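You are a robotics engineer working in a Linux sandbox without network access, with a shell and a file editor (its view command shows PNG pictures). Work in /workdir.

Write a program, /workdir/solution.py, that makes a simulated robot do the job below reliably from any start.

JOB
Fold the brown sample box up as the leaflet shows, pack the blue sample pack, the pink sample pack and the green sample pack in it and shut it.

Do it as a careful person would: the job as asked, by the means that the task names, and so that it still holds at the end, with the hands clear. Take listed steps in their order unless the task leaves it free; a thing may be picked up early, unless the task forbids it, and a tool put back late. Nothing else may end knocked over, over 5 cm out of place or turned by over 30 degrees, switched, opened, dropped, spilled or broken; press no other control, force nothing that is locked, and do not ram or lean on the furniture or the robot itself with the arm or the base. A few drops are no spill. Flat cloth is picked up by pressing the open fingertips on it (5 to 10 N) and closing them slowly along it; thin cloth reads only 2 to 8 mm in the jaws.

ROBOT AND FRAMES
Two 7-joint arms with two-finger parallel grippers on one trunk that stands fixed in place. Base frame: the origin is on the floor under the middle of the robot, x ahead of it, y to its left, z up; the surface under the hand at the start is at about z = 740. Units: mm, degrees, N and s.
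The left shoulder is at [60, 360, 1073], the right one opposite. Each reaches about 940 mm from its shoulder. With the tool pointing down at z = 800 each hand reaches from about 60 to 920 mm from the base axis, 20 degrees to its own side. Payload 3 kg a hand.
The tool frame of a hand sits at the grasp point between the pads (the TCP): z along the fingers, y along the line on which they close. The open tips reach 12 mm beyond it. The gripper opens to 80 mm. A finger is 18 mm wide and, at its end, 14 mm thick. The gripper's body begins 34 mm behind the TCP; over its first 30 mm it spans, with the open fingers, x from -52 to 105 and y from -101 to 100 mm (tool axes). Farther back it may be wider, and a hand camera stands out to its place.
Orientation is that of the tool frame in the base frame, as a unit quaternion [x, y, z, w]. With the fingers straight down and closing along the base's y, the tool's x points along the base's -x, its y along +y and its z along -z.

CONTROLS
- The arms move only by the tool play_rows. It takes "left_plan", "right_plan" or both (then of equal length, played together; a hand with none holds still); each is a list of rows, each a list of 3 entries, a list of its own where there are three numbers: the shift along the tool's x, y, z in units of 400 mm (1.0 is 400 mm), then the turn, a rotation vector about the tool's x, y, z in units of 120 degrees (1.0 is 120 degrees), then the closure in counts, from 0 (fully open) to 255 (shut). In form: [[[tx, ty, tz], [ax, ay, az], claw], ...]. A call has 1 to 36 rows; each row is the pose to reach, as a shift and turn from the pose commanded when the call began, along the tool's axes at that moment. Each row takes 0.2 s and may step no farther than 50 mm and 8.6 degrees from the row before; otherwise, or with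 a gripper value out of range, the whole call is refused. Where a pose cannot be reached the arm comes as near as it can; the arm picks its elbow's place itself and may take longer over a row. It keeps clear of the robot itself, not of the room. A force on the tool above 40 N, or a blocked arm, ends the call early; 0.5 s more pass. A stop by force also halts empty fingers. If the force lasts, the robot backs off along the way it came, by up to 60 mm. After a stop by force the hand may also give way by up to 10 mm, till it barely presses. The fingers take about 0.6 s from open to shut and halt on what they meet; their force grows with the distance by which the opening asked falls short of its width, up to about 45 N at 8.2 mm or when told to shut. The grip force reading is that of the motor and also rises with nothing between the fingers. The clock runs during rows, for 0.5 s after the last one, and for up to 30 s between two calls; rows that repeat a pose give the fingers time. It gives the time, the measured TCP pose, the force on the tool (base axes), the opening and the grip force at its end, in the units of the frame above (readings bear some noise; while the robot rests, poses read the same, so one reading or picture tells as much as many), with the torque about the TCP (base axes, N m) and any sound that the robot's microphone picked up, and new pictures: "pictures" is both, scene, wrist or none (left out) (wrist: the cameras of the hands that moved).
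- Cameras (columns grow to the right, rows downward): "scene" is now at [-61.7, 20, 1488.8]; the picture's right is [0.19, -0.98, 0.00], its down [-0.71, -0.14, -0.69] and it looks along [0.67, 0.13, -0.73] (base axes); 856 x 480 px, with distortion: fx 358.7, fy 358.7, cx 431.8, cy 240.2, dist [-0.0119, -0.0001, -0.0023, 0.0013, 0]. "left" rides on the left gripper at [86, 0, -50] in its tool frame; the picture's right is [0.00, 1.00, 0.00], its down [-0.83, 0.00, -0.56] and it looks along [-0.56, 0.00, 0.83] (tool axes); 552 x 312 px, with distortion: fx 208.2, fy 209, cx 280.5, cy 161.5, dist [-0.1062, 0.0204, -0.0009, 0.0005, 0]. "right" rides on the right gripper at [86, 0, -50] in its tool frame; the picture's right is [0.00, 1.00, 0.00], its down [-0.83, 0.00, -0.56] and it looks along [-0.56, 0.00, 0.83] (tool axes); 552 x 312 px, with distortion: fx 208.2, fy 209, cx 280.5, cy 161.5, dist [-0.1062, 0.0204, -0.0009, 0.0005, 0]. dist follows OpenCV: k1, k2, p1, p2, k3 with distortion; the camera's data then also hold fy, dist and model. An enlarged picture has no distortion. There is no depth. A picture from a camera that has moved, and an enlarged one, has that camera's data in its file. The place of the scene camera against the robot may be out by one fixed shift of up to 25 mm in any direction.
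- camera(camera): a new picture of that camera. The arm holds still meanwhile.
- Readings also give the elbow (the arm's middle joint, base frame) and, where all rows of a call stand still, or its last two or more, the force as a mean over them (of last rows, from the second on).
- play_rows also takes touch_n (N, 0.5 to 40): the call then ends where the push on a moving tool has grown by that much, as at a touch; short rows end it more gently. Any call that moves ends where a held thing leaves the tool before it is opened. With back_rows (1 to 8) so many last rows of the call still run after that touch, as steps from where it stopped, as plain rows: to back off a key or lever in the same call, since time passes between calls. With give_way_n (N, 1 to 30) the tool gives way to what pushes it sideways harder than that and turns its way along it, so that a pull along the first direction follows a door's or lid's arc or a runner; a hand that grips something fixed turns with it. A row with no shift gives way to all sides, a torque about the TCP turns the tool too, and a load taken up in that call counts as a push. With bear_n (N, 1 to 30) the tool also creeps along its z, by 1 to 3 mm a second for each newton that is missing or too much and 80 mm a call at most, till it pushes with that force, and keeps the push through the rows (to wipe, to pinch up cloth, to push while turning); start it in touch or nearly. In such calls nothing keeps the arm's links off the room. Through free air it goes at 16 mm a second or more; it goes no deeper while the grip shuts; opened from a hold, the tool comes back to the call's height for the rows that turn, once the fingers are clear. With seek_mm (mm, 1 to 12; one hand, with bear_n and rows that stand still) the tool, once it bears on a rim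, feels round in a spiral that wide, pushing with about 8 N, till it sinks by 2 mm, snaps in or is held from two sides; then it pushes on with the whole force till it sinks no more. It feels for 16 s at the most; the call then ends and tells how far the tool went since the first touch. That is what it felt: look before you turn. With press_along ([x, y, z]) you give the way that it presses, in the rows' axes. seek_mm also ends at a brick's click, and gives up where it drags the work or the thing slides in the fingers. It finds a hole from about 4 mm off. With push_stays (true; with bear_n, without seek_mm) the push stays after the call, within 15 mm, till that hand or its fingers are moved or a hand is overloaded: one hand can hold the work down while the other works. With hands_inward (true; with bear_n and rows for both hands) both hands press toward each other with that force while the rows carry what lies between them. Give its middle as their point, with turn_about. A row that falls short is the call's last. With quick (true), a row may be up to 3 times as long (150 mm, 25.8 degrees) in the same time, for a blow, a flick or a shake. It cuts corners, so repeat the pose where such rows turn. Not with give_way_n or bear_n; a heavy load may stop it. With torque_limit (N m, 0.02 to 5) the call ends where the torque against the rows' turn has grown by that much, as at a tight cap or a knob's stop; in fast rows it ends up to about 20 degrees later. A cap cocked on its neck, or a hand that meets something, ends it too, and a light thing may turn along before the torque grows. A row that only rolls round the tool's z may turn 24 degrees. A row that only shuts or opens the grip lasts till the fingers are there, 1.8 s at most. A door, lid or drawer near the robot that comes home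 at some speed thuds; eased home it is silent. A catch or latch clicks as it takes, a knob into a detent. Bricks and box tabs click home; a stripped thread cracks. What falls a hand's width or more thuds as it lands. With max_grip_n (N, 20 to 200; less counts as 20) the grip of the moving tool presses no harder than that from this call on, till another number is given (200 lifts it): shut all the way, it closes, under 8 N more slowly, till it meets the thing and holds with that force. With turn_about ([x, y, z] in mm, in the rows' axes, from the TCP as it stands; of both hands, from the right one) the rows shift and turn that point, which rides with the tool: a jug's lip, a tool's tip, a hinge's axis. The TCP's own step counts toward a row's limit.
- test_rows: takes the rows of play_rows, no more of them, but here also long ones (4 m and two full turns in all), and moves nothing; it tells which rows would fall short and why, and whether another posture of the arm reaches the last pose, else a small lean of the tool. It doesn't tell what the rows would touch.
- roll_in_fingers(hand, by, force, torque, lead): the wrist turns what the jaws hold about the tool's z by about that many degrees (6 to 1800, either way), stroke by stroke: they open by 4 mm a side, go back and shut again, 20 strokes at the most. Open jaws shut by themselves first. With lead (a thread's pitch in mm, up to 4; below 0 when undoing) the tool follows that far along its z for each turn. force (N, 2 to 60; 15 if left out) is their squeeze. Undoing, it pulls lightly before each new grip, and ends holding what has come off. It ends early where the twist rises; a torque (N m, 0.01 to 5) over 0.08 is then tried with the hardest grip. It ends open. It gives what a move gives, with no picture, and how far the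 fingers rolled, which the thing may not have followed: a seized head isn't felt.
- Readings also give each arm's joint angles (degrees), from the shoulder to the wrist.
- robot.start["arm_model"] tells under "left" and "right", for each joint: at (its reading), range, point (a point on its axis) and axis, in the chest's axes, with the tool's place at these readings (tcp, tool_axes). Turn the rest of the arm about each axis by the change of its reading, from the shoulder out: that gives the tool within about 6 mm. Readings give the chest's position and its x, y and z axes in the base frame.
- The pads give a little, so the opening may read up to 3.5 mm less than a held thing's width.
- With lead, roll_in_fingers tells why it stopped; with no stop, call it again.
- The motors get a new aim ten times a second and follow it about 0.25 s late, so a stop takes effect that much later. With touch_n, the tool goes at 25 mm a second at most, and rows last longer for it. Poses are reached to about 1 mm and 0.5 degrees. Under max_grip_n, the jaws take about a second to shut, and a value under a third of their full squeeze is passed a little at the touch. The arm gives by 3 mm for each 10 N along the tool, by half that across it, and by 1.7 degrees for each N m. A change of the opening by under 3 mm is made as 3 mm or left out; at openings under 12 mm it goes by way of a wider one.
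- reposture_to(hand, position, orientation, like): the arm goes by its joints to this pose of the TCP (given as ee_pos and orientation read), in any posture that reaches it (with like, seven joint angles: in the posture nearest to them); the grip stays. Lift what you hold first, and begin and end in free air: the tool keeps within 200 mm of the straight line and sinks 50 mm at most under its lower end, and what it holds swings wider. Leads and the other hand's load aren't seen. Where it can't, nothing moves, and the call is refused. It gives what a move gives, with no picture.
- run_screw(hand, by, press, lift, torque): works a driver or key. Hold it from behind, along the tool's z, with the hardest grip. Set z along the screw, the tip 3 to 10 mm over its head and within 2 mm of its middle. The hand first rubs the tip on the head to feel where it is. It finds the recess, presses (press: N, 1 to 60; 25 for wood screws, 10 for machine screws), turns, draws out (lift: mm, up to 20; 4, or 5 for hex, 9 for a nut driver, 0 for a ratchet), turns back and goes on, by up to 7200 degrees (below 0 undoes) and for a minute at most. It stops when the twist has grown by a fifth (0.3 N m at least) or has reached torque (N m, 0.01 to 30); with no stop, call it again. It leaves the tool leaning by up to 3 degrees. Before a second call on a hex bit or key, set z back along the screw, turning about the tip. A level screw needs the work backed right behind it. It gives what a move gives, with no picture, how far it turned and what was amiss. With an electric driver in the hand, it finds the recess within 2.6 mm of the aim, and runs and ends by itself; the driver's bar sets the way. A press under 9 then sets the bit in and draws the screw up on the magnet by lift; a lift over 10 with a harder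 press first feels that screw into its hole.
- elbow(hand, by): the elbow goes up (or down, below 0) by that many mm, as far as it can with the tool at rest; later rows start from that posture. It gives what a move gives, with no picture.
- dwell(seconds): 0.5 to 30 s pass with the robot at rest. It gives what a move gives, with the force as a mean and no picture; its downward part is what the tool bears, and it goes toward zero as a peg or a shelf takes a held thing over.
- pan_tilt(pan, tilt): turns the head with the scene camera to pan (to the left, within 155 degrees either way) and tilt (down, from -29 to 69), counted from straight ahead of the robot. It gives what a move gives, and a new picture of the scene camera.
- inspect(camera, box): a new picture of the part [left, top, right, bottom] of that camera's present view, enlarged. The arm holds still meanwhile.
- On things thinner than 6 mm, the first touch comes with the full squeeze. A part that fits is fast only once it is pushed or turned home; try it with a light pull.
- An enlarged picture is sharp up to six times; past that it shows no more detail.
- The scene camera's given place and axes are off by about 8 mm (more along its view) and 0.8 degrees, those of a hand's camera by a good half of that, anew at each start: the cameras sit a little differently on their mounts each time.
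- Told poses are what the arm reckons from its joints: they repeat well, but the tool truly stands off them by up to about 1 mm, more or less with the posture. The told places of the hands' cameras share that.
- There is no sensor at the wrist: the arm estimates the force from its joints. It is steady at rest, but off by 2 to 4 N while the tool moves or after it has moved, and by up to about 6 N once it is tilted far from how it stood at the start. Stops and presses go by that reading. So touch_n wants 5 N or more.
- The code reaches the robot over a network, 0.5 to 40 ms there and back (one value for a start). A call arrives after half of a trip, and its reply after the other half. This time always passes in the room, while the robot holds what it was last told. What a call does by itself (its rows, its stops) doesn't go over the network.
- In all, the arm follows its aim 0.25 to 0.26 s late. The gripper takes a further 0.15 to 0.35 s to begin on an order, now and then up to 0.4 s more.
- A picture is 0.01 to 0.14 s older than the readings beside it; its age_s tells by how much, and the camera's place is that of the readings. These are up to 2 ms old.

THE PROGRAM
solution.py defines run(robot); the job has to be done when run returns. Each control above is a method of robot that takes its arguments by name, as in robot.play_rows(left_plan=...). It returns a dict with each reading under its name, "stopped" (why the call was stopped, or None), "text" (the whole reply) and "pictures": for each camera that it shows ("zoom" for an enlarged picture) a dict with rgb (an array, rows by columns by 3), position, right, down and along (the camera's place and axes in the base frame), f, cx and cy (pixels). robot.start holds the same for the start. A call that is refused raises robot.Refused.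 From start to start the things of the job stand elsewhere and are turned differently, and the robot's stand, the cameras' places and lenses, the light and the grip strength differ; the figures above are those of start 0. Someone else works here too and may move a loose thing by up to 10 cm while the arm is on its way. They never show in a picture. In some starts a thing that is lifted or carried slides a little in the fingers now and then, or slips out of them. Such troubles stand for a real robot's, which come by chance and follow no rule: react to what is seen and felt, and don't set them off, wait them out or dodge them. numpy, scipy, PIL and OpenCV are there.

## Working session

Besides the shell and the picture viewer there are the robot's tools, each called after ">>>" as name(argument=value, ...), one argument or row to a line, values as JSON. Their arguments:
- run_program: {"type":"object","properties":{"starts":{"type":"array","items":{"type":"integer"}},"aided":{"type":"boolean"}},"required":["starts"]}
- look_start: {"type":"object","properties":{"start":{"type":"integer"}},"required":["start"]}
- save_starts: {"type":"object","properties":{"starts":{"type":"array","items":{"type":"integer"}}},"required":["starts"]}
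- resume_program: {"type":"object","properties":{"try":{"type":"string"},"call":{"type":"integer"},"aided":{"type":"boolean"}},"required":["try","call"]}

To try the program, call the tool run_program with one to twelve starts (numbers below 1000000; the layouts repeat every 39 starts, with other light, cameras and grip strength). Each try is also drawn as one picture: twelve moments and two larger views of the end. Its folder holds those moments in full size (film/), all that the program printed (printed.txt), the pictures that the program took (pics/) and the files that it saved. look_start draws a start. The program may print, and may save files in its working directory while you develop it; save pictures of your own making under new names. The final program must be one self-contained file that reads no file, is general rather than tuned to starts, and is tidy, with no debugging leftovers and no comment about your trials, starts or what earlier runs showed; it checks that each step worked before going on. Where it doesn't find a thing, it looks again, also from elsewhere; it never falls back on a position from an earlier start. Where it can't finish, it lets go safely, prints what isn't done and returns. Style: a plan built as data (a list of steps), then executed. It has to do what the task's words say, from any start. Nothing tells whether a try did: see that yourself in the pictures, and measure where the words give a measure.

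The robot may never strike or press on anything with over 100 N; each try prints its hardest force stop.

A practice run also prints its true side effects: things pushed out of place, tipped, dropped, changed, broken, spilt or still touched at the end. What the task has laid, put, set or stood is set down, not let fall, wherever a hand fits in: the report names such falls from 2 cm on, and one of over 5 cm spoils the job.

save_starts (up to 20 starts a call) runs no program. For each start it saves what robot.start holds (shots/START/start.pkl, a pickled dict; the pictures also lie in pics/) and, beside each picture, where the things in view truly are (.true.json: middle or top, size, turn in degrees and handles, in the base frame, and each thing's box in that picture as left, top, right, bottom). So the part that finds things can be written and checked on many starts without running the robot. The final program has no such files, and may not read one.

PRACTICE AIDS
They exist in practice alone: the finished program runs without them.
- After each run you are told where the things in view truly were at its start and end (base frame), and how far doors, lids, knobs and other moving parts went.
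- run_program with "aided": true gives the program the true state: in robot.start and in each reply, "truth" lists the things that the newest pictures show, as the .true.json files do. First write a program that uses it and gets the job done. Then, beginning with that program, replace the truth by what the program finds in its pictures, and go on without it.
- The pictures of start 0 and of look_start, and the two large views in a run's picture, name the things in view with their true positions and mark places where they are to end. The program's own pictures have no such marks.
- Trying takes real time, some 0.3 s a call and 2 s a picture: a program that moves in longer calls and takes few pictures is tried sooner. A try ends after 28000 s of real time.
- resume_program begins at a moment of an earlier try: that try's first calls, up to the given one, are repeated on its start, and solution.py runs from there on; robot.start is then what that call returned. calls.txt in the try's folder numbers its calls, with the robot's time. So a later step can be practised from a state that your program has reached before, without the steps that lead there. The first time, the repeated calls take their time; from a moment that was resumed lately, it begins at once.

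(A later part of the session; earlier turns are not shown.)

```bash
cd /workdir && sed -n 400,800p src/c_job.py; cat src/z_debug.py
```

```text
        arms.grip('right', 30)
        arms.go('right', arms.aim['right'].moved(box.R @ vec(0, 40, 70)))

    def seat_front_wall(self):
        arms, box = self.arms, self.eyes.box
        top = across(box, (-EAR_Y, WALL + CARD), 0, 0, 1, x=-10)
        self.approach({'left': top.raised(10)})
        self.hold_down('left', top, 27)
        arms.go('left', top.raised(25), step=5)

    def raise_back_wall(self):
        """The tray is tipped a little, so that a finger gets under the lid and swings it up."""
        def pinch(tip, gap, up=0):
            point = vec(-END_Y, 0) + 3.4 * heading(tip) + (28 + up) * heading(tip + 90)
            return across(box, point, -tip, gap, -1)

        def finger(point):
            """The camera has to be on top, which takes the wrist near the end of its range."""
            pose = poking(box, point, 40, 1, 1)
            return pose._replace(R=pose.R @ turn(UP, -13))

        def push(angle):
            return finger(on_lid(angle, 0, 135, 3))

        arms, box = self.arms, self.eyes.box
        self.approach({'left': pinch(0, 30).raised(40), 'right': finger((335, 18))})
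        arms.go('left', pinch(0, 30), step=15)
        arms.grip('left', 0)
        arms.holder = 'left'
        arms.go('left', pinch(10, 0, 1))
        arms.go('right', finger((262, 18)), step=10)
        arms.go('left', pinch(0, 0))
        arms.go('right', *[push(a) for a in sweep(8, 95, 6.5)], step=20)
        arms.wait(3)
        arms.go('right', *[push(a) for a in sweep(90, 30, 12)], finger((350, 110)), step=30)
        arms.grip('left', 30)
        arms.go('left', pinch(0, 30, 60))

    # ---- packing

    def obstacles(self, colour, height):
        """The panels and the other packs that rise more than so far over this pack's underside."""
        eyes = self.eyes
        bodies = solids(placed_panels(eyes.box, eyes.angles))
        bodies += [pack.corners() for c, pack in eyes.packs.items() if c != colour]
        return [body for body in bodies if body[:, 2].max() > TABLE + eyes.packs[colour].underside + height]

    def room_for_jaws(self, colour, shift=0):
        """Further up, where the walls can meet them, the fingers are thicker than at their tips."""
        jaws = jaws_round(self.eyes.packs[colour]) + shift
        return min([np.inf] + [clearance(jaws, body) - thicker for height, thicker in ((GRIP_HEIGHT, 0), (35, 12))
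                               for body in self.obstacles(colour, height)])

    def drag_pack(self, colour, shift):
        """A fingertip rests lightly on the pack and takes it along; the hand leans where it has to."""
        arms, pack = self.arms, self.eyes.packs[colour]
        camera, lean, angle = (-1, 0), (0, 0), 0
        if not in_upright_reach(pack.origin):
            lean = unit(SHOULDER['left'] - pack.origin[:2]) * np.sign(reach('left', pack.origin) - np.mean(UPRIGHT_REACH))
            camera, angle = -lean, 35
        touch = pressing(Frame(pack.x, pack.y, 0), 6 * unit(shift)[:2], camera, lean, angle, pack.underside + PACK[2])
        arms.travel({'left': touch.raised(10)})
        if not arms.feel('left', touch.raised(-4), 5):
            raise Trouble(f'the {colour} pack is not where it was seen')
        arms.go('left', arms.aim['left'].raised(-1.5))
        arms.go('left', arms.aim['left'].moved(shift), step=5)
        arms.go('left', arms.aim['left'].raised(10), step=4)
        arms.go('left', arms.aim['left'].raised(50))

    def draw_clear(self, colour):
        """Drags the pack by the shortest free way to where an upright hand has room to grip it."""
        def will_do(shift):
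            swept = np.concatenate([footprint(pack) + shift * share for share in (0.2, 1)])
            return (in_upright_reach(pack.origin + shift, 30) and self.eyes.on_table(pack.origin + shift, 45)
                    and self.room_for_jaws(colour, shift) > 4
                    and all(clearance(swept, body) > min(clearance(footprint(pack), body), 4) - 1 for body in bodies))

        pack, bodies = self.eyes.packs[colour], self.obstacles(colour, 1)
        shifts = (vec(*heading(bearing), 0) * way for way in range(15, 220, 10) for bearing in range(0, 360, 10))
        shift = next(filter(will_do, shifts), None)
        if shift is None:
            raise Trouble(f'the {colour} pack is hemmed in')
        self.drag_pack(colour, shift)
        self.arms.park()
        self.eyes.look()

    def hover_over(self, colour):
        """Comes down over the pack, and follows it if it is moved meanwhile."""
        pack, height = self.eyes.packs[colour], 70
        for _ in range(6):
            self.arms.travel({'left': grasp(pack, 60).raised(height)}, 0)
            last, pack = pack, self.eyes.pack_below('left', colour)
            steady = np.linalg.norm(pack.origin - last.origin) < (15 if height == 70 else 5)
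            if steady and height < 70:
                return pack
            height = 45 if steady else 70
        raise Trouble(f'the {colour} pack does not keep still')

    def pick(self, colour):
        if not in_upright_reach(self.eyes.packs[colour].origin):
            self.draw_clear(colour)
        arms, pack = self.arms, self.hover_over(colour)
        if self.room_for_jaws(colour) < -1:
            self.draw_clear(colour)
            pack = self.hover_over(colour)
        pose = grasp(pack, np.clip(50 + 2 * self.room_for_jaws(colour), 48, 62))
        arms.go('left', pose.raised(45), pose.raised(18), step=20)
        if arms.feel('left', pose, 8):
            raise Trouble(f'the fingers met something beside the {colour} pack')
        arms.grip('left', 0, max_grip_n=25)
        self.check_grip(colour)

    def check_grip(self, colour):
        if abs(self.arms.width('left') - PACK[1]) > 6:
            raise Trouble(f'the {colour} pack is not in the fingers')

    def carry(self, goal, sag):
        """Takes the held pack to above goal, just over the other packs and, near the box, over its walls."""
        tray, poses = self.eyes.box.to_base([(x, y, 0) for x in (-140, 140) for y in (-85, 320)]), []
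        for pose in self.arms.crossing('left', goal, goal.p[2], 16):
            height = sag + np.interp(clearance(pose.p[None], tray), (62, 100), (WALL + 13, PACK[2] + 8))
            poses.append(pose._replace(p=vec(*pose.p[:2], TABLE + height + GRIP_HEIGHT + TIP)))
        self.arms.go('left', *poses)

    def lower(self, colour, place):
        """Brings the held pack down at place; tells whether it got there.  One that leant is pressed level."""
        arms, pose, sag = self.arms, grasp(place, 0), self.eyes.packs[colour].underside
        self.carry(pose, sag)
        self.check_grip(colour)
        held = self.eyes.pack_in_hand('left', colour)
        pose = pose.moved(-pose.R[:, 0] * (pose.R[:, 0] @ (held.origin - arms.measured('left').p)))
        arms.go('left', pose._replace(p=vec(*pose.p[:2], arms.aim['left'].p[2])))
        arms.feel('left', pose.raised(-2), 7)
        if sag > 2 * CARD and (arms.measured('left').p - pose.p)[2] > 5:
            arms.feel('left', pose.raised(-2), 14)
        return (arms.measured('left').p - pose.p)[2] < 14

    def put(self, colour, place):
        """Sets the held pack down at place or, if something is in the way there, back where it was."""
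        arms, arrived = self.arms, self.lower(colour, place)
        if not arrived:
            self.lower(colour, self.eyes.packs[colour])
        arms.grip('left', PACK[1] + 4.5, max_grip_n=200)
        arms.go('left', arms.aim['left'].raised(25), step=8)
        arms.go('left', arms.aim['left'].raised(45))
        if not arrived:
            raise Trouble(f'the {colour} pack met something on its way down')

    def pack(self, colour, x):
        self.pick(colour)
        box = self.eyes.box
        self.put(colour, Pack(*box.to_base((x, 4, 0))[:2], box.yaw + 90, CARD))

    def push_packs_over(self):
        """Slides the first two packs toward the far side, which leaves room for the third."""
        def finger(x):
            return box.tool(vec(x + HALF_PAD, y, 9), -UP, vec(1, 0, 0))

        box = self.eyes.box
        x, y, _ = self.place_of('pink')
        self.approach({'left': finger(x + PACK[1] / 2 + 7).raised(55)})
        if self.arms.feel('left', finger(x + PACK[1] / 2 + 7), 8):
            raise Trouble('the fingers met something beside the pink pack')
        self.arms.go('left', finger(2), step=5)
        self.arms.go('left', finger(9), finger(9).raised(70), step=20)

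    def packs_under_the_wings(self):
        return [colour for colour in COLOURS if abs(self.place_of(colour)[0]) > 56]

    def centre_pack(self):
        colour = self.packs_under_the_wings()[0]
        x = self.place_of(colour)[0]
        self.drag_pack(colour, self.eyes.box.R @ vec(np.sign(x) * 48 - x, 0, 0))

    # ---- shutting

    def shut_lid(self):
        """The right hand swings the lid over while the left one guides the flap in."""
        def push(wall, lid, lean, along):
            return poking(box, on_lid(wall, lid, along), lean, -1, 1 if wall + lid < 180 - lean else -1)

        def straddle(lid, gap=60):
            """One finger behind the back wall, the other one on the lid."""
            behind = vec(END_Y + 1, 39)
            offset, along = on_lid(90, lid, 0) - behind, heading(90 + lid)
            reach_on = -offset @ along + np.sqrt((offset @ along) ** 2 - offset @ offset + gap ** 2)
            chord = offset + reach_on * along
            return across(box, behind + chord / 2, np.degrees(np.arctan2(chord[1], -chord[0])), gap, -1)

        def guide(lid, flap, out=CARD / 2):
            return poking(box, on_flap(lid, flap, 23, out), -20, 1, -1)

        arms, box, wall = self.arms, self.eyes.box, self.eyes.angles['back wall']
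        hold = poking(box, (-83, 51), -40, 1, -0.6)
        self.approach({'left': hold.raised(8), 'right': push(wall - 18, 0, 40, 135)}, 220)
        self.hold_down('left', hold.raised(1), 10)
        arms.go('right', *[push(a, 0, 40, 130) for a in sweep(wall - 8, 90, 10)],
                *[push(90, lid, 45, along) for lid, along in ((10, 120), (20, 110), (30, 100), (45, 85))], step=25)
        arms.go('right', across(box, on_lid(90, 45, 75), 45, 0, -1))
        arms.go('right', *[across(box, on_lid(90, 48, along), 42, 60, -1) for along in (70, 60, 50, 40, 30, 22)],
                straddle(50), step=10)
        arms.go('left', hold.raised(10), poking(box, (-130, 75), -40, 1, -1), poking(box, (-130, 190), -20, 1, -1))
        arms.go('left', guide(50, 55, 20), guide(50, 62), step=20)
        course = ((55, 75), (62, 88), (68, 99), (74, 100), (79, 99))
        arms.move({'left': [guide(*c) for c in course], 'right': [straddle(c[0]) for c in course]}, step=6)
        arms.go('right', straddle(82), straddle(85), step=4)
        arms.go('left', poking(box, (-120, 90), -20, 1, -1))
        arms.go('right', *[straddle(lid) for lid in (90, 93, 96)], step=4)
        arms.park('left')
        off = straddle(92)
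        arms.go('right', off.moved(-off.R[:, 2] * 8), off.moved(-off.R[:, 2] * 80), step=8)

    # ---- checks

    def folded(self, least, *names):
        return all(self.eyes.angles[name] >= least for name in names)

    def is_shut(self):
        return self.eyes.angles['back wall'] + self.eyes.angles['lid'] > 175

    def place_of(self, colour):
        return self.eyes.box.to_local(self.eyes.packs[colour].origin)

    def off_the_tray(self, colour):
        return clearance(footprint(self.eyes.packs[colour]), footprint(self.eyes.box, 2 * SIDE_X, 2 * END_Y)) > 12

    def packed(self, colour, most):
        """The pack lies square in the tray, on the near side of those packed before it and short of x = most."""
        least = max([-75] + [self.place_of(c)[0] + PACK[1] - 7 for c in COLOURS[:COLOURS.index(colour)]])
        (x, y, _), askew = self.place_of(colour), wrap(self.eyes.packs[colour].yaw - self.eyes.box.yaw - 90, 180)
        return least < x < most and abs(y - 4) < 17 and abs(askew) < 12


RIGHT_OF_ROBOT = (0, -1)
GRIP_HEIGHT = 7.5             # of the fingertips over the underside of a gripped pack
UPRIGHT_REACH = (320, 775)    # from the shoulder, for a hand that points straight down at the table


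def panel(side, name):
    return ('near ' if side > 0 else 'far ') + name


def reach(hand, point):
    return np.linalg.norm(point[:2] - SHOULDER[hand])


def in_upright_reach(point, margin=0):
    return UPRIGHT_REACH[0] + margin < reach('left', point) < UPRIGHT_REACH[1] - margin


def footprint(frame, length=PACK[0], width=PACK[1]):
    return frame.to_base([(a * length / 2, b * width / 2, 0) for a in (-1, 1) for b in (-1, 1)])


def jaws_round(pack):
    """The footprint of jaws that stand open 8 mm to either side of the pack."""
    return footprint(pack, 2 * HALF_PAD, PACK[1] + 2 * (8 + FINGER))


def grasp(pack, gap):
    camera = 1 if abs(wrap(pack.yaw - 80)) < 90 else -1
    return pack.tool(vec(0, 0, pack.underside + GRIP_HEIGHT), -UP, vec(camera, 0, 0), gap)


# --------------------------------------------------------------------------------- the plan

# A step is done when its check holds; act(attempt) is tried until then, at most tries times.  Its
# shapes are angles at which it may leave panels; those that all of them name are measured after it.
# Its needs are steps that set right whatever has been disturbed since.
Step = namedtuple('Step', 'what act check shapes tries needs', defaults=[(), 4, ()])

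LATCHED = {'front wall': 90, 'wall top': 87, 'inner wall': 93, 'near side': 89, 'far side': 89,
           'near front ear': 90, 'far front ear': 90}
CURLED = {'front wall': 51, 'wall top': 42, 'inner wall': 63}
LID_SHAPES = [{'back wall': wall, 'lid': lid, 'flap': flap} for wall, lid, flap in ((88, 93, 87), (48, 40, 58), (46, 22, 54))]


def make_plan(job):
    eyes = job.eyes

    def fold(what, act, names, usual, least):
        return Step(what, act, partial(job.folded, least, *names), [dict.fromkeys(names, usual)], 5)

    def crease(name, top, usual, least, dwell=4):
        def act(attempt):
            job.crease(name, top + min(4 * attempt, 11) * (eyes.angles[name] > 0.8 * usual), dwell)
        return fold(f'fold the {name} up', act, [name], usual, least)._replace(tries=8)

    def pack(colour, x, most, *needs):
        aside = Step(f'take the {colour} pack out again', lambda k: job.lay_aside(colour), partial(job.off_the_tray, colour))
        return Step(f'pack the {colour} pack', lambda k: job.pack(colour, x), partial(job.packed, colour, most),
                    tries=8, needs=(aside, *needs))

    def clear(margin):
        return Step('clear the packs off the work place', lambda k: job.clear_packs(),
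                    lambda: not job.packs_in_the_way(margin), tries=10)

    def slide(what, route, distance, angle):
        return Step(what, lambda k: job.slide_box(route()), lambda: eyes.box.near(route()[-1], distance, angle))

    def needing(needs, *steps):
        return [step._replace(needs=(*needs, *step.needs)) for step in steps]

    first, second = (panel(side * facing_side(eyes.box), 'side') for side in (1, -1))
    front_ears, back_ears = ([panel(side, f'{end} ear') for side in (1, -1)] for end in ('front', 'back'))
    blue = pack('blue', -36, -29)
    room = Step('make room for the green pack', lambda k: job.push_packs_over(), lambda: job.place_of('pink')[0] < -14)
    nearer = Step('bring the blank within reach', lambda k: job.drag_blank(), job.first_side_in_reach, tries=6)
    return [
        clear(8),
        *needing([clear(0), nearer], crease(first, 142, 78, 70)),
        *needing([clear(0)], slide('lay the blank square', job.blank_route, 10, 2.5)),
        *needing(
            [clear(-5), slide('put the blank back', job.blank_route, 30, 6)],
            crease(second, 142, 78, 70),
            fold('fold the front ears in', lambda k: job.fold_ears(-1, 68), front_ears, 80, 68),
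            fold('fold the back ears in', lambda k: job.fold_ears(1, 60), back_ears, 80, 60),
            fold('lift the front wall', lambda k: job.lift_front_wall(), ['front wall'], 21, 14),
            Step('roll the inner wall over', lambda k: job.roll_front_wall(), partial(job.folded, 80, 'front wall'),
                 [LATCHED, CURLED]),
            Step('click the tabs in', lambda k: job.seat_front_wall(), lambda: job.arms.clicks >= 2, tries=2),
            fold('press the back ears in', lambda k: job.press_back_ears(84), back_ears, 88, 84),
            crease('near wing', 161, 89, 84),
            crease('far wing', 160, 89, 84),
            crease('flap', 102, 54, 45, 0.5)),
        slide('set the tray well on the table', lambda: [job.berth], 15, 4),
        *needing(
            [slide('put the tray back', lambda: [job.berth], 30, 6)],
            fold('raise the back wall', lambda k: job.raise_back_wall(), ['back wall'], 38, 25),
            blue,
            pack('pink', 26, 40, blue),
            room,
            pack('green', 42, 75, room),
            Step('leave room for the wings', lambda k: job.centre_pack(), lambda: not job.packs_under_the_wings()),
            Step('shut the lid', lambda k: job.shut_lid(), job.is_shut, LID_SHAPES)),
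    ]


def carry_out(job, step):
    for attempt in range(step.tries):
        if step.check():
            return True
        for need in step.needs:
            carry_out(job, need)
        try:
            step.act(attempt)
            job.arms.park()
            job.trouble = ''
        except Trouble as trouble:
            job.trouble = str(trouble)
            print(f'{step.what}: {trouble}')
            job.arms.let_go()
        job.eyes.look(step.shapes)
    return step.check()


def run(robot):
    job = Job(robot)
    plan = []
    try:
        for hand in HANDS:
            job.arms.settle(hand)
        job.eyes.survey()
        job.choose_station()
        plan = make_plan(job)
        while plan and carry_out(job, plan[0]):
            plan.pop(0)
    except Trouble as trouble:
        print(trouble)
    if plan:
        print('Not done:', '; '.join(step.what for step in plan))


# ======== debug overlay
import pickle as _pk, os as _os, traceback as _tb
np.set_printoptions(precision=1,suppress=True,linewidth=200)
TRUTH={}; _LOG=open('log.txt','w'); _PICS=[]; _J=[None]
def log(*a): print(*a,file=_LOG,flush=True)
_NAMES={'right side':'near side','left side':'far side','right front ear':'near front ear','left front ear':'far front ear','right back ear':'near back ear','left back ear':'far back ear',
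 'right lid wing':'near wing','left lid wing':'far wing','lid flap':'flap'}
_ORD=['near side','far side','near front ear','far front ear','near back ear','far back ear','front wall','wall top','inner wall','near wing','far wing','flap','back wall','lid']
_ab=lambda n:''.join(w[0] for w in n.split()).upper()
def _tang():
    o={}
    for n,t in TRUTH.items():
        if 'now' in t: n=n.replace('brown sample box ',''); o[_NAMES.get(n,n)]=t['now']
    return o
def _state():
    b=TRUTH.get('brown sample box'); a=_tang()
    if not b: return ''
    return f"box({b['centre'][0]:.0f},{b['centre'][1]:.0f},{b['yaw']%360:.0f}"+(f",t{b['tilt']}" if b.get('tilt') else '')+") "+' '.join(f"{_ab(n)}{a[n]:.0f}" for n in _ORD if abs(a.get(n,0))>2)
def _packs():
    b=TRUTH.get('brown sample box'); o=''
    if not b: return ''
    B=Frame(*b['centre'][:2],b['yaw'])
    for c in COLOURS:
        t=TRUTH.get(c+' sample pack')
        if t: p=B.to_local(t['centre']); o+=f" {c[0]}({p[0]:.0f},{p[1]:.0f},{p[2]:.0f},{wrap(t['yaw']-B.yaw,180):.0f}"+(f",t{t['tilt']}" if t.get('tilt') else '')+")"
    return o
_call=Arms.call; _N=[0]
def _dcall(s,control,**kw):
    _N[0]+=1
    if not TRUTH:
        for t in s.robot.start.get('truth') or []: TRUTH[t['name']]=t
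    r=_call(s,control,**kw)
    for t in r.get('truth') or []: TRUTH[t['name']]=dict(t,n=_N[0])
    if r.get('pictures') and SAVE:
        _pk.dump(dict(control=control,kw={k:v for k,v in kw.items() if 'plan' not in k},pictures={k:{a:(cv2.imencode('.png',b)[1] if a=='rgb' else b) for a,b in c.items()} for k,c in r['pictures'].items()},truth=dict(TRUTH),n=_N[0],step=_STEP[0],aim={h:tuple(s.aim[h]) for h in HANDS},read={k:v for k,v in s.readings.items() if k.startswith(('left_','right_'))}),open(f'p{_N[0]:04d}.pkl','wb'))
    ex=[l[:200] for l in r['text'].split('\n') if any(w in l for w in('heard','leant','out of reach'))]
    if r['stopped'] and 'as much as' not in r['stopped']: ex.append(r['stopped'][:70]+' '+''.join(l[-24:] for l in r['text'].split('\n') if 'hardest' in l))
    if ex: log('   !',_N[0],*ex)
    if VERBOSE and any(v in _STEP[0] for v in VERBOSE) and control=='play_rows':
        B=_J[0].eyes.box if _J[0] else Frame(0,0,0); f=lambda v:'['+' '.join(f'{x:.1f}' for x in v)+']'
        log('     ',_N[0],*[f"{h[0].upper()}{f(B.to_local(s.measured(h).p))} f{f(B.R.T@s.force(h))} w{s.width(h):.1f} g{s.readings[h+'_gripper_force']:.0f}" for h in HANDS if h+'_plan' in kw],_state() if r.get('truth') else '')
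    return r
Arms.call=_dcall; _STEP=['start']
_carry=carry_out
_DEPTH=[0]
def carry_out(job,step):
    _J[0]=job; top=not _DEPTH[0]
    if top:
        if FROM[0] and FROM[0] not in step.what: return True
        FROM[0]=None
        if UNTIL and UNTIL in step.what: return False
    act=step.act; acted=[]
    def a(k):
        acted.append(k); _STEP[0]=step.what
        log(f"{_N[0]} t{job.arms.readings['clock']:.0f} {'' if top else 'NEED# '}{step.what}"+(f' #{k+1}' if k else ''),('<- '+_state()+' '+_cmp(job)+(_packs() if 'pack' in step.what else '')) if k or not top else '')
        try: act(k)
        except Trouble as e: log('   TROUBLE',str(e)[:200]); raise
    _DEPTH[0]+=1
    try: ok=_carry(job,step._replace(act=a))
    except Trouble as e: log('   FAILED with',e); raise
    finally: _DEPTH[0]-=1
    if acted: log('   ','ok' if ok else 'FAILED',_state(),_packs() if any(w in step.what for w in('pack','lid')) else '',_cmp(job))
    return ok
def _cmp(job):
    E=job.eyes; b=TRUTH.get('brown sample box'); T=_tang()
    if not b: return f"seen({E.box.x:.0f},{E.box.y:.0f},{E.box.yaw%360:.0f}) "+' '.join(f"{_ab(n)}{E.angles[n]:.0f}" for n in _ORD if E.angles[n]>2)+''.join(f" {c[0]}({E.box.to_local(p.origin)[0]:.0f},{E.box.to_local(p.origin)[1]:.0f},{wrap(p.yaw-E.box.yaw,180):.0f})" for c,p in E.packs.items() if any(w in _STEP[0] for w in('pack','room')))
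    return f"err({E.box.x-b['centre'][0]:.1f},{E.box.y-b['centre'][1]:.1f},{wrap(E.box.yaw-b['yaw']):.1f}) "+' '.join(f"{_ab(n)}{E.angles[n]-T.get(n,0):+.0f}" for n in _ORD if abs(E.angles[n]-T.get(n,0))>4 and n not in('wall top','inner wall'))
_cs=Job.choose_station
def _dcs(s):
    _cs(s)
    if RESUME: s.station=Frame(*RESUME['station'],180); s.berth=Frame(max(s.station.x,s.eyes.edge+115),s.station.y,180)
    log(f'edge {s.eyes.edge:.0f} left {s.eyes.left:.0f} station {s.station.x:.0f} {s.station.y:.0f}',_state(),_packs(),_cmp(s))
Job.choose_station=_dcs
_sv=Eyes.survey
def _dsv(s):
    if not RESUME: return _sv(s)
    for k,(e,t) in RESUME['cams'].items():
        if k!='zoom': s.cameras[k].error,s.cameras[k].tint=vec(*e),vec(*t)
    s.edge,s.left,s.box,s.obstacles=RESUME['edge'],RESUME['left'],Frame(*RESUME['box']),np.zeros((0,2)); s.angles.update(RESUME['angles']); s.arms.clicks=2*(s.angles['front wall']>80)
    s.packs={c:Pack(*p) for c,p in RESUME['packs'].items()}
    s.look()
Eyes.survey=_dsv
_run=run
def run(robot):
    try: _run(robot)
    except Exception: log(_tb.format_exc()); raise
    log('end',_N[0])
DROPS=[]
_carryp=Job.carry
def _dcarry(s,goal,sag):
    B=s.eyes.box
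    if DROPS and abs(B.to_local(goal.p)[1])<30 and 'pack the '+DROPS[0][0] in _STEP[0]:
        _,x,y,dyaw=DROPS.pop(0); log('   DROP',x,y,dyaw)
        _carryp(s,Pose(B.to_base((x,y,goal.p[2]-TABLE)),turn(UP,dyaw)@goal.R,0),sag); s.arms.grip('left',50); s.arms.wait(1); s.arms.go('left',s.arms.aim['left'].raised(30)); s.arms.grip('left',0); raise Trouble('dropped')
    _carryp(s,goal,sag)
Job.carry=_dcarry
_pb=Eyes.pack_below
def _dpb(s,hand,c):
    p=_pb(s,hand,c); q=s.box.to_local(p.origin)
    if p.underside>3: log(f'   below {c} ({q[0]:.0f},{q[1]:.0f},{p.underside+9:.0f},{wrap(p.yaw-s.box.yaw,180):.0f}) true',_packs())
    return p
Eyes.pack_below=_dpb
```

```bash
cd /workdir && sed -i "s/    s.packs={c:Pack(\*p) for c,p in RESUME\['packs'\].items()}/    s.packs={c:Pack(*p) for c,p in RESUME['packs'].items()}; s.sightings=dict.fromkeys(COLOURS)/" src/z_debug.py && ./mk b_eyes "VERBOSE=('',)" && tail -3 solution.py && df -h . | tail -1 && du -sh runs
```

```text
Eyes.pack_below=_dpb
SAVE=True; VERBOSE=(); FROM=[None]; UNTIL=None; SEED={}; RESUME=None
VERBOSE=('',)
/dev/vda        252G  4.8G   77G   6% /
3.2G	runs
```

>>> run_program(
  starts=[78,87,89,91,92,94,95,97,100,102,114,116],
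  aided=true,
)

```text
start 78: the program ran to its end; ended at 675 s after 358 calls; force stops 0; side effects: none; picture: runs/077_start78/film.png
truly, at the start (base frame, mm): brown sample box middle [584.0, -14.0, 741.0], turned 164.0 degrees; blue sample pack middle [631.0, 333.0, 749.0], turned -32.0 degrees; brown sample box inside top [584.0, -16.0, 743.0], turned 164.0 degrees; pink sample pack middle [495.0, 218.0, 749.0], turned 74.0 degrees; green sample pack middle [853.0, 239.0, 749.0], turned -73.0 degrees; brown sample box right back ear middle [444.0, -83.0, 741.0], turned to 0.0 degrees (shut 90.0, open 0.0); brown sample box right front ear middle [503.0, 121.0, 741.0], turned to -0.0 degrees (shut 90.0, open 0.0); brown sample box right side middle [473.0, 18.0, 741.0], turned to -0.0 degrees (shut 90.0, open 0.0); brown sample box right lid wing middle [425.0, -186.0, 741.0], turned to 0.0 degrees (shut 90.0, open 0.0); brown sample box back wall middle [555.0, -116.0, 741.0], turned to -0.0 degrees (shut 90.0, open 0.0); brown sample box inner wall middle [628.0, 140.0, 741.0], turned to 0.0 degrees (shut 90.0, open 0.0); brown sample box wall top middle [621.0, 114.0, 741.0], turned to -0.0 degrees (shut 90.0, open 0.0); brown sample box lid middle [527.0, -212.0, 741.0], turned to -0.0 degrees (shut 90.0, open 0.0); brown sample box front wall middle [613.0, 87.0, 741.0], turned to -0.0 degrees (shut 90.0, open 0.0); brown sample box lid flap middle [500.0, -305.0, 741.0], turned to 0.0 degrees (shut 90.0, open 0.0); brown sample box left back ear middle [666.0, -147.0, 741.0], turned to 0.0 degrees (shut 90.0, open 0.0)
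truly, at the end (base frame, mm): brown sample box middle [581.0, -38.0, 741.0], turned 178.0 degrees; blue sample pack middle [631.0, -35.0, 752.0], turned -91.0 degrees; pink sample pack middle [590.0, -37.0, 752.0], turned 89.0 degrees; green sample pack middle [541.0, -32.0, 752.0], turned -92.0 degrees; brown sample box back wall middle [578.0, -121.0, 766.0], turned to 87.5 degrees (shut 90.0, open 0.0); brown sample box left back ear middle [643.0, -119.0, 766.0], turned to 89.6 degrees (shut 90.0, open 0.0)
truly, parts that move: brown sample box right back ear turns from 90 (shut) to 0 (open) degrees: 0 at the start, -7.5 to 165.3 on the way, 89.6 at the end; brown sample box right front ear turns from 90 (shut) to 0 (open) degrees: -0 at the start, -7.5 to 137 on the way, 89.6 at the end; brown sample box right side turns from 90 (shut) to 0 (open) degrees: -0 at the start, -0 to 138.1 on the way, 89.6 at the end; brown sample box right lid wing turns from 90 (shut) to 0 (open) degrees: 0 at the start, 0 to 157.6 on the way, 90.9 at the end; brown sample box back wall turns from 90 (shut) to 0 (open) degrees: -0 at the start, -1.3 to 90.5 on the way, 87.5 at the end; brown sample box inner wall turns from 90 (shut) to 0 (open) degrees: 0 at the start, 0 to 111.1 on the way, 94.5 at the end; brown sample box wall top turns from 90 (shut) to 0 (open) degrees: -0 at the start, -0.4 to 87.7 on the way, 84.6 at the end; brown sample box lid turns from 90 (shut) to 0 (open) degrees: -0 at the start, -0.7 to 94.9 on the way, 94.9 at the end

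start 87: the program ran to its end; ended at 649 s after 348 calls; force stops 1, the hardest at 40 N; side effects: none; picture: runs/077_start87/film.png
truly, at the start (base frame, mm): brown sample box middle [560.0, -22.0, 741.0], turned 169.0 degrees; blue sample pack middle [555.0, 391.0, 749.0], turned -125.0 degrees; brown sample box inside top [560.0, -24.0, 743.0], turned 169.0 degrees; pink sample pack middle [591.0, 249.0, 749.0], turned -105.0 degrees; green sample pack middle [691.0, 360.0, 749.0], turned -7.0 degrees; brown sample box left back ear middle [653.0, -148.0, 741.0], turned to 0.0 degrees (shut 90.0, open 0.0); brown sample box left side middle [674.0, -44.0, 741.0], turned to 0.0 degrees (shut 90.0, open 0.0); brown sample box back wall middle [540.0, -126.0, 741.0], turned to -0.0 degrees (shut 90.0, open 0.0); brown sample box left lid wing middle [623.0, -248.0, 741.0], turned to 0.0 degrees (shut 90.0, open 0.0); leaflet middle [948.0, -75.0, 873.0], turned -86.0 degrees; brown sample box left front ear middle [694.0, 61.0, 741.0], turned to -0.0 degrees (shut 90.0, open 0.0); brown sample box lid middle [520.0, -225.0, 741.0], turned to 0.0 degrees (shut 90.0, open 0.0); brown sample box inner wall middle [591.0, 135.0, 741.0], turned to 0.0 degrees (shut 90.0, open 0.0); brown sample box front wall middle [581.0, 82.0, 741.0], turned to -0.0 degrees (shut 90.0, open 0.0); brown sample box wall top middle [586.0, 109.0, 741.0], turned to -0.0 degrees (shut 90.0, open 0.0); brown sample box right front ear middle [467.0, 106.0, 741.0], turned to -0.0 degrees (shut 90.0, open 0.0)
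truly, at the end (base frame, mm): brown sample box middle [572.0, -40.0, 741.0], turned 179.0 degrees; blue sample pack middle [621.0, -43.0, 752.0], turned -91.0 degrees; pink sample pack middle [581.0, -44.0, 752.0], turned -91.0 degrees; green sample pack middle [530.0, -42.0, 752.0], turned 89.0 degrees; brown sample box right back ear middle [507.0, -118.0, 766.0], turned to 89.5 degrees (shut 90.0, open 0.0); brown sample box back wall middle [571.0, -123.0, 766.0], turned to 88.2 degrees (shut 90.0, open 0.0); brown sample box left back ear middle [636.0, -119.0, 766.0], turned to 89.5 degrees (shut 90.0, open 0.0)
truly, parts that move: brown sample box left back ear turns from 90 (shut) to 0 (open) degrees: 0 at the start, -6.7 to 162.2 on the way, 89.5 at the end; brown sample box left side turns from 90 (shut) to 0 (open) degrees: 0 at the start, 0 to 137.8 on the way, 89.6 at the end; brown sample box back wall turns from 90 (shut) to 0 (open) degrees: -0 at the start, -1.4 to 90.5 on the way, 88.2 at the end; brown sample box left lid wing turns from 90 (shut) to 0 (open) degrees: 0 at the start, 0 to 156.9 on the way, 90.4 at the end; brown sample box left front ear turns from 90 (shut) to 0 (open) degrees: -0 at the start, -6.7 to 138.1 on the way, 89.6 at the end; brown sample box lid turns from 90 (shut) to 0 (open) degrees: 0 at the start, -0.7 to 94.2 on the way, 94.2 at the end; brown sample box inner wall turns from 90 (shut) to 0 (open) degrees: 0 at the start, 0 to 110.8 on the way, 94.7 at the end; brown sample box front wall turns from 90 (shut) to 0 (open) degrees: -0 at the start, -0.6 to 90.7 on the way, 89.4 at the end
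fold the front ears in: stopped in row 5 (right hand): the force on the tool passed its limit at 40 N (the readings are from after the stop); the commanded pose is now the measured one

start 89: the program ran to its end; ended at 645 s after 340 calls; force stops 0; side effects: none; picture: runs/077_start89/film.png
truly, at the start (base frame, mm): brown sample box middle [646.0, -124.0, 741.0], turned -173.0 degrees; blue sample pack middle [704.0, 147.0, 749.0], turned 156.0 degrees; brown sample box inside top [646.0, -125.0, 743.0], turned -173.0 degrees; pink sample pack middle [503.0, 144.0, 749.0], turned 62.0 degrees; green sample pack middle [616.0, 270.0, 749.0], turned 169.0 degrees; brown sample box right side middle [531.0, -137.0, 741.0], turned to 0.0 degrees (shut 90.0, open 0.0); brown sample box right front ear middle [518.0, -31.0, 741.0], turned to -0.0 degrees (shut 90.0, open 0.0); brown sample box right back ear middle [544.0, -242.0, 741.0], turned to 0.0 degrees (shut 90.0, open 0.0); brown sample box front wall middle [633.0, -19.0, 741.0], turned to -0.0 degrees (shut 90.0, open 0.0); brown sample box back wall middle [659.0, -229.0, 741.0], turned to -0.0 degrees (shut 90.0, open 0.0); brown sample box wall top middle [630.0, 9.0, 741.0], turned to -0.0 degrees (shut 90.0, open 0.0); brown sample box inner wall middle [627.0, 35.0, 741.0], turned to 0.0 degrees (shut 90.0, open 0.0); brown sample box right lid wing middle [566.0, -344.0, 741.0], turned to 0.0 degrees (shut 90.0, open 0.0); brown sample box left side middle [761.0, -110.0, 741.0], turned to 0.0 degrees (shut 90.0, open 0.0); brown sample box lid middle [671.0, -328.0, 741.0], turned to 0.0 degrees (shut 90.0, open 0.0); brown sample box left front ear middle [748.0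, -3.0, 741.0], turned to -0.0 degrees (shut 90.0, open 0.0)
truly, at the end (base frame, mm): brown sample box middle [557.0, -43.0, 741.0], turned 176.0 degrees; blue sample pack middle [606.0, -48.0, 752.0], turned 87.0 degrees; pink sample pack middle [565.0, -48.0, 752.0], turned 87.0 degrees; green sample pack middle [515.0, -42.0, 752.0], turned 86.0 degrees; brown sample box right back ear middle [487.0, -117.0, 766.0], turned to 89.4 degrees (shut 90.0, open 0.0); brown sample box back wall middle [551.0, -125.0, 766.0], turned to 88.1 degrees (shut 90.0, open 0.0); brown sample box left back ear middle [616.0, -126.0, 766.0], turned to 89.4 degrees (shut 90.0, open 0.0)
truly, parts that move: brown sample box right side turns from 90 (shut) to 0 (open) degrees: 0 at the start, 0 to 137.1 on the way, 89.6 at the end; brown sample box right front ear turns from 90 (shut) to 0 (open) degrees: -0 at the start, -5.4 to 137.1 on the way, 89.6 at the end; brown sample box right back ear turns from 90 (shut) to 0 (open) degrees: 0 at the start, -5.4 to 167 on the way, 89.4 at the end; brown sample box front wall turns from 90 (shut) to 0 (open) degrees: -0 at the start, -1 to 90.7 on the way, 89.4 at the end; brown sample box back wall turns from 90 (shut) to 0 (open) degrees: -0 at the start, -0.3 to 90.5 on the way, 88.1 at the end; brown sample box wall top turns from 90 (shut) to 0 (open) degrees: -0 at the start, -0.3 to 87.8 on the way, 84.3 at the end; brown sample box inner wall turns from 90 (shut) to 0 (open) degrees: 0 at the start, 0 to 109.7 on the way, 94.9 at the end; brown sample box right lid wing turns from 90 (shut) to 0 (open) degrees: 0 at the start, 0 to 155.2 on the way, 89.3 at the end

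start 91: the program ran to its end; ended at 641 s after 338 calls; force stops 0; side effects: none; picture: runs/077_start91/film.png
truly, at the start (base frame, mm): brown sample box middle [579.0, -84.0, 741.0], turned -157.0 degrees; blue sample pack middle [512.0, 269.0, 749.0], turned 145.0 degrees; brown sample box inside top [579.0, -86.0, 743.0], turned -157.0 degrees; pink sample pack middle [672.0, 154.0, 749.0], turned 31.0 degrees; green sample pack middle [683.0, 275.0, 749.0], turned -28.0 degrees; brown sample box back wall middle [621.0, -181.0, 741.0], turned to -0.0 degrees (shut 90.0, open 0.0); brown sample box right back ear middle [515.0, -227.0, 741.0], turned to 0.0 degrees (shut 90.0, open 0.0); brown sample box right side middle [472.0, -130.0, 741.0], turned to 0.0 degrees (shut 90.0, open 0.0); brown sample box lid middle [661.0, -273.0, 741.0], turned to 0.0 degrees (shut 90.0, open 0.0); brown sample box left back ear middle [726.0, -135.0, 741.0], turned to 0.0 degrees (shut 90.0, open 0.0); brown sample box right lid wing middle [565.0, -318.0, 741.0], turned to 0.0 degrees (shut 90.0, open 0.0); brown sample box left side middle [685.0, -38.0, 741.0], turned to 0.0 degrees (shut 90.0, open 0.0); brown sample box front wall middle [536.0, 13.0, 741.0], turned to -0.0 degrees (shut 90.0, open 0.0); brown sample box right front ear middle [430.0, -32.0, 741.0], turned to -0.0 degrees (shut 90.0, open 0.0); brown sample box left lid wing middle [759.0, -234.0, 741.0], turned to 0.0 degrees (shut 90.0, open 0.0); brown sample box wall top middle [525.0, 38.0, 741.0], turned to -0.0 degrees (shut 90.0, open 0.0)
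truly, at the end (base frame, mm): brown sample box middle [537.0, -37.0, 741.0], turned 178.0 degrees; blue sample pack middle [586.0, -40.0, 752.0], turned 88.0 degrees; pink sample pack middle [545.0, -40.0, 752.0], turned 88.0 degrees; green sample pack middle [495.0, -37.0, 752.0], turned -92.0 degrees; brown sample box back wall middle [534.0, -120.0, 766.0], turned to 87.5 degrees (shut 90.0, open 0.0); brown sample box right back ear middle [469.0, -113.0, 766.0], turned to 89.5 degrees (shut 90.0, open 0.0); brown sample box left back ear middle [599.0, -118.0, 766.0], turned to 89.5 degrees (shut 90.0, open 0.0)
truly, parts that move: brown sample box back wall turns from 90 (shut) to 0 (open) degrees: -0 at the start, -0.6 to 90.5 on the way, 87.5 at the end; brown sample box right back ear turns from 90 (shut) to 0 (open) degrees: 0 at the start, -6.1 to 166.1 on the way, 89.5 at the end; brown sample box right side turns from 90 (shut) to 0 (open) degrees: 0 at the start, 0 to 137.5 on the way, 89.6 at the end; brown sample box lid turns from 90 (shut) to 0 (open) degrees: 0 at the start, -0.6 to 94.6 on the way, 94.6 at the end; brown sample box left back ear turns from 90 (shut) to 0 (open) degrees: 0 at the start, -7.2 to 164.6 on the way, 89.5 at the end; brown sample box right lid wing turns from 90 (shut) to 0 (open) degrees: 0 at the start, 0 to 154.6 on the way, 89 at the end; brown sample box left side turns from 90 (shut) to 0 (open) degrees: 0 at the start, 0 to 138 on the way, 89.6 at the end; brown sample box front wall turns from 90 (shut) to 0 (open) degrees: -0 at the start, -0.7 to 90.8 on the way, 89.4 at the end

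start 92: the program ran to its end; ended at 789 s after 431 calls; force stops 1, the hardest at 40 N; side effects: none; picture: runs/077_start92/film.png
truly, at the start (base frame, mm): brown sample box middle [647.0, -249.0, 741.0], turned -150.0 degrees; blue sample pack middle [610.0, 35.0, 749.0], turned -66.0 degrees; brown sample box inside top [647.0, -250.0, 743.0], turned -150.0 degrees; pink sample pack middle [507.0, 4.0, 749.0], turned -113.0 degrees; green sample pack middle [763.0, 69.0, 749.0], turned -140.0 degrees; brown sample box right side middle [547.0, -307.0, 741.0], turned to 0.0 degrees (shut 90.0, open 0.0); brown sample box back wall middle [700.0, -340.0, 741.0], turned to -0.0 degrees (shut 90.0, open 0.0); brown sample box right back ear middle [600.0, -398.0, 741.0], turned to 0.0 degrees (shut 90.0, open 0.0); brown sample box front wall middle [593.0, -157.0, 741.0], turned to -0.0 degrees (shut 90.0, open 0.0); brown sample box right front ear middle [493.0, -214.0, 741.0], turned to -0.0 degrees (shut 90.0, open 0.0); brown sample box left side middle [746.0, -190.0, 741.0], turned to 0.0 degrees (shut 90.0, open 0.0); brown sample box wall top middle [579.0, -134.0, 741.0], turned to -0.0 degrees (shut 90.0, open 0.0); brown sample box left back ear middle [799.0, -281.0, 741.0], turned to 0.0 degrees (shut 90.0, open 0.0); brown sample box lid middle [751.0, -427.0, 741.0], turned to 0.0 degrees (shut 90.0, open 0.0); brown sample box inner wall middle [566.0, -111.0, 741.0], turned to 0.0 degrees (shut 90.0, open 0.0); brown sample box right lid wing middle [661.0, -483.0, 741.0], turned to 0.0 degrees (shut 90.0, open 0.0)
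truly, at the end (base frame, mm): brown sample box middle [571.0, -43.0, 741.0], turned 178.0 degrees; blue sample pack middle [620.0, -48.0, 752.0], turned -92.0 degrees; brown sample box inside top [571.0, -45.0, 743.0], turned 178.0 degrees; pink sample pack middle [579.0, -47.0, 752.0], turned -92.0 degrees; green sample pack middle [529.0, -45.0, 752.0], turned -92.0 degrees; brown sample box right back ear middle [504.0, -119.0, 766.0], turned to 89.6 degrees (shut 90.0, open 0.0); brown sample box back wall middle [568.0, -126.0, 766.0], turned to 87.6 degrees (shut 90.0, open 0.0); brown sample box left back ear middle [633.0, -124.0, 766.0], turned to 89.4 degrees (shut 90.0, open 0.0)
truly, parts that move: brown sample box right side turns from 90 (shut) to 0 (open) degrees: 0 at the start, 0 to 137.2 on the way, 89.6 at the end; brown sample box back wall turns from 90 (shut) to 0 (open) degrees: -0 at the start, -1.1 to 90.5 on the way, 87.6 at the end; brown sample box right back ear turns from 90 (shut) to 0 (open) degrees: 0 at the start, -5.6 to 167.3 on the way, 89.6 at the end; brown sample box front wall turns from 90 (shut) to 0 (open) degrees: -0 at the start, -0.9 to 90.9 on the way, 89.4 at the end; brown sample box right front ear turns from 90 (shut) to 0 (open) degrees: -0 at the start, -5.6 to 137.3 on the way, 89.6 at the end; brown sample box left side turns from 90 (shut) to 0 (open) degrees: 0 at the start, 0 to 138.2 on the way, 89.6 at the end; brown sample box wall top turns from 90 (shut) to 0 (open) degrees: -0 at the start, -0.4 to 87.7 on the way, 84.2 at the end; brown sample box left back ear turns from 90 (shut) to 0 (open) degrees: 0 at the start, -7.6 to 163.6 on the way, 89.4 at the end
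clear the packs off the work place: the blue pack is not in the fingers
clear the packs off the work place: the blue pack is not in the fingers
fold the near side up: stopped in row 3 (left hand): the force on the tool passed its limit at 40 N (the readings are from after the stop); the commanded pose is now the measured one

start 94: the program ran to its end; ended at 15 s after 6 calls; force stops 0; side effects: none; picture: runs/077_start94/film.png
truly, at the start (base frame, mm): brown sample box middle [552.0, -36.0, 741.0], turned -165.0 degrees; blue sample pack middle [769.0, 324.0, 749.0], turned 145.0 degrees; brown sample box inside top [553.0, -38.0, 743.0], turned -165.0 degrees; pink sample pack middle [573.0, 260.0, 749.0], turned -120.0 degrees; green sample pack middle [710.0, 202.0, 749.0], turned 154.0 degrees; brown sample box back wall middle [579.0, -138.0, 741.0], turned to -0.0 degrees (shut 90.0, open 0.0); brown sample box lid middle [605.0, -236.0, 741.0], turned to 0.0 degrees (shut 90.0, open 0.0); brown sample box right lid wing middle [504.0, -266.0, 741.0], turned to 0.0 degrees (shut 90.0, open 0.0); brown sample box right back ear middle [468.0, -168.0, 741.0], turned to 0.0 degrees (shut 90.0, open 0.0); brown sample box left lid wing middle [708.0, -211.0, 741.0], turned to 0.0 degrees (shut 90.0, open 0.0); brown sample box left back ear middle [691.0, -108.0, 741.0], turned to 0.0 degrees (shut 90.0, open 0.0); brown sample box lid flap middle [630.0, -328.0, 741.0], turned to 0.0 degrees (shut 90.0, open 0.0); brown sample box right side middle [440.0, -66.0, 741.0], turned to 0.0 degrees (shut 90.0, open 0.0); brown sample box left side middle [664.0, -6.0, 741.0], turned to 0.0 degrees (shut 90.0, open 0.0); brown sample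 box inner wall middle [511.0, 118.0, 741.0], turned to 0.0 degrees (shut 90.0, open 0.0); brown sample box front wall middle [525.0, 66.0, 741.0], turned to -0.0 degrees (shut 90.0, open 0.0)
truly, at the end (base frame, mm): brown sample box middle [552.0, -36.0, 741.0], turned -165.0 degrees; blue sample pack middle [769.0, 324.0, 749.0], turned 145.0 degrees; brown sample box inside top [553.0, -38.0, 743.0], turned -165.0 degrees; pink sample pack middle [573.0, 260.0, 749.0], turned -120.0 degrees; green sample pack middle [710.0, 202.0, 749.0], turned 154.0 degrees; brown sample box lid flap middle [630.0, -328.0, 741.0], turned to 0.0 degrees (shut 90.0, open 0.0); brown sample box right lid wing middle [504.0, -266.0, 741.0], turned to 0.0 degrees (shut 90.0, open 0.0); brown sample box lid middle [605.0, -236.0, 741.0], turned to 0.0 degrees (shut 90.0, open 0.0); brown sample box right back ear middle [468.0, -168.0, 741.0], turned to 0.0 degrees (shut 90.0, open 0.0); brown sample box left lid wing middle [708.0, -211.0, 741.0], turned to 0.0 degrees (shut 90.0, open 0.0); brown sample box back wall middle [579.0, -138.0, 741.0], turned to -0.0 degrees (shut 90.0, open 0.0); brown sample box inner wall middle [511.0, 118.0, 741.0], turned to 0.0 degrees (shut 90.0, open 0.0)
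truly, parts that move: brown sample box back wall turns from 90 (shut) to 0 (open) degrees: -0 at the start, -0 to -0 on the way, -0 at the end; brown sample box lid turns from 90 (shut) to 0 (open) degrees: 0 at the start, 0 to 0 on the way, 0 at the end; brown sample box right lid wing turns from 90 (shut) to 0 (open) degrees: 0 at the start, 0 to 0 on the way, 0 at the end; brown sample box right back ear turns from 90 (shut) to 0 (open) degrees: 0 at the start, 0 to 0 on the way, 0 at the end; brown sample box left lid wing turns from 90 (shut) to 0 (open) degrees: 0 at the start, 0 to 0 on the way, 0 at the end; brown sample box left back ear turns from 90 (shut) to 0 (open) degrees: 0 at the start, 0 to 0 on the way, 0 at the end; brown sample box lid flap turns from 90 (shut) to 0 (open) degrees: 0 at the start, 0 to 0 on the way, 0 at the end; brown sample box right side turns from 90 (shut) to 0 (open) degrees: 0 at the start, 0 to 0 on the way, 0 at the end
the flat box is nowhere to be seen

start 95: the program ran to its end; ended at 644 s after 338 calls; force stops 0; side effects: none; picture: runs/077_start95/film.png
truly, at the start (base frame, mm): brown sample box middle [671.0, -124.0, 741.0], turned 168.0 degrees; blue sample pack middle [536.0, 157.0, 749.0], turned -141.0 degrees; brown sample box inside top [670.0, -126.0, 743.0], turned 168.0 degrees; pink sample pack middle [648.0, 268.0, 749.0], turned -115.0 degrees; green sample pack middle [759.0, 234.0, 749.0], turned 143.0 degrees; brown sample box back wall middle [648.0, -227.0, 741.0], turned to -0.0 degrees (shut 90.0, open 0.0); brown sample box right side middle [558.0, -99.0, 741.0], turned to 0.0 degrees (shut 90.0, open 0.0); brown sample box right back ear middle [535.0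, -202.0, 741.0], turned to 0.0 degrees (shut 90.0, open 0.0); brown sample box front wall middle [693.0, -21.0, 741.0], turned to -0.0 degrees (shut 90.0, open 0.0); brown sample box left side middle [784.0, -149.0, 741.0], turned to 0.0 degrees (shut 90.0, open 0.0); brown sample box left back ear middle [761.0, -252.0, 741.0], turned to 0.0 degrees (shut 90.0, open 0.0); brown sample box right front ear middle [581.0, 6.0, 741.0], turned to -0.0 degrees (shut 90.0, open 0.0); brown sample box lid middle [626.0, -326.0, 741.0], turned to 0.0 degrees (shut 90.0, open 0.0); brown sample box right lid wing middle [523.0, -306.0, 741.0], turned to 0.0 degrees (shut 90.0, open 0.0); brown sample box wall top middle [699.0, 6.0, 741.0], turned to -0.0 degrees (shut 90.0, open 0.0); brown sample box inner wall middle [705.0, 32.0, 741.0], turned to 0.0 degrees (shut 90.0, open 0.0)
truly, at the end (base frame, mm): brown sample box middle [578.0, -44.0, 741.0], turned 178.0 degrees; blue sample pack middle [628.0, -51.0, 752.0], turned -91.0 degrees; pink sample pack middle [587.0, -52.0, 752.0], turned -91.0 degrees; green sample pack middle [536.0, -48.0, 752.0], turned 87.0 degrees; brown sample box right back ear middle [510.0, -120.0, 766.0], turned to 89.5 degrees (shut 90.0, open 0.0); brown sample box back wall middle [574.0, -126.0, 766.0], turned to 88.4 degrees (shut 90.0, open 0.0); brown sample box left back ear middle [639.0, -125.0, 766.0], turned to 89.5 degrees (shut 90.0, open 0.0)
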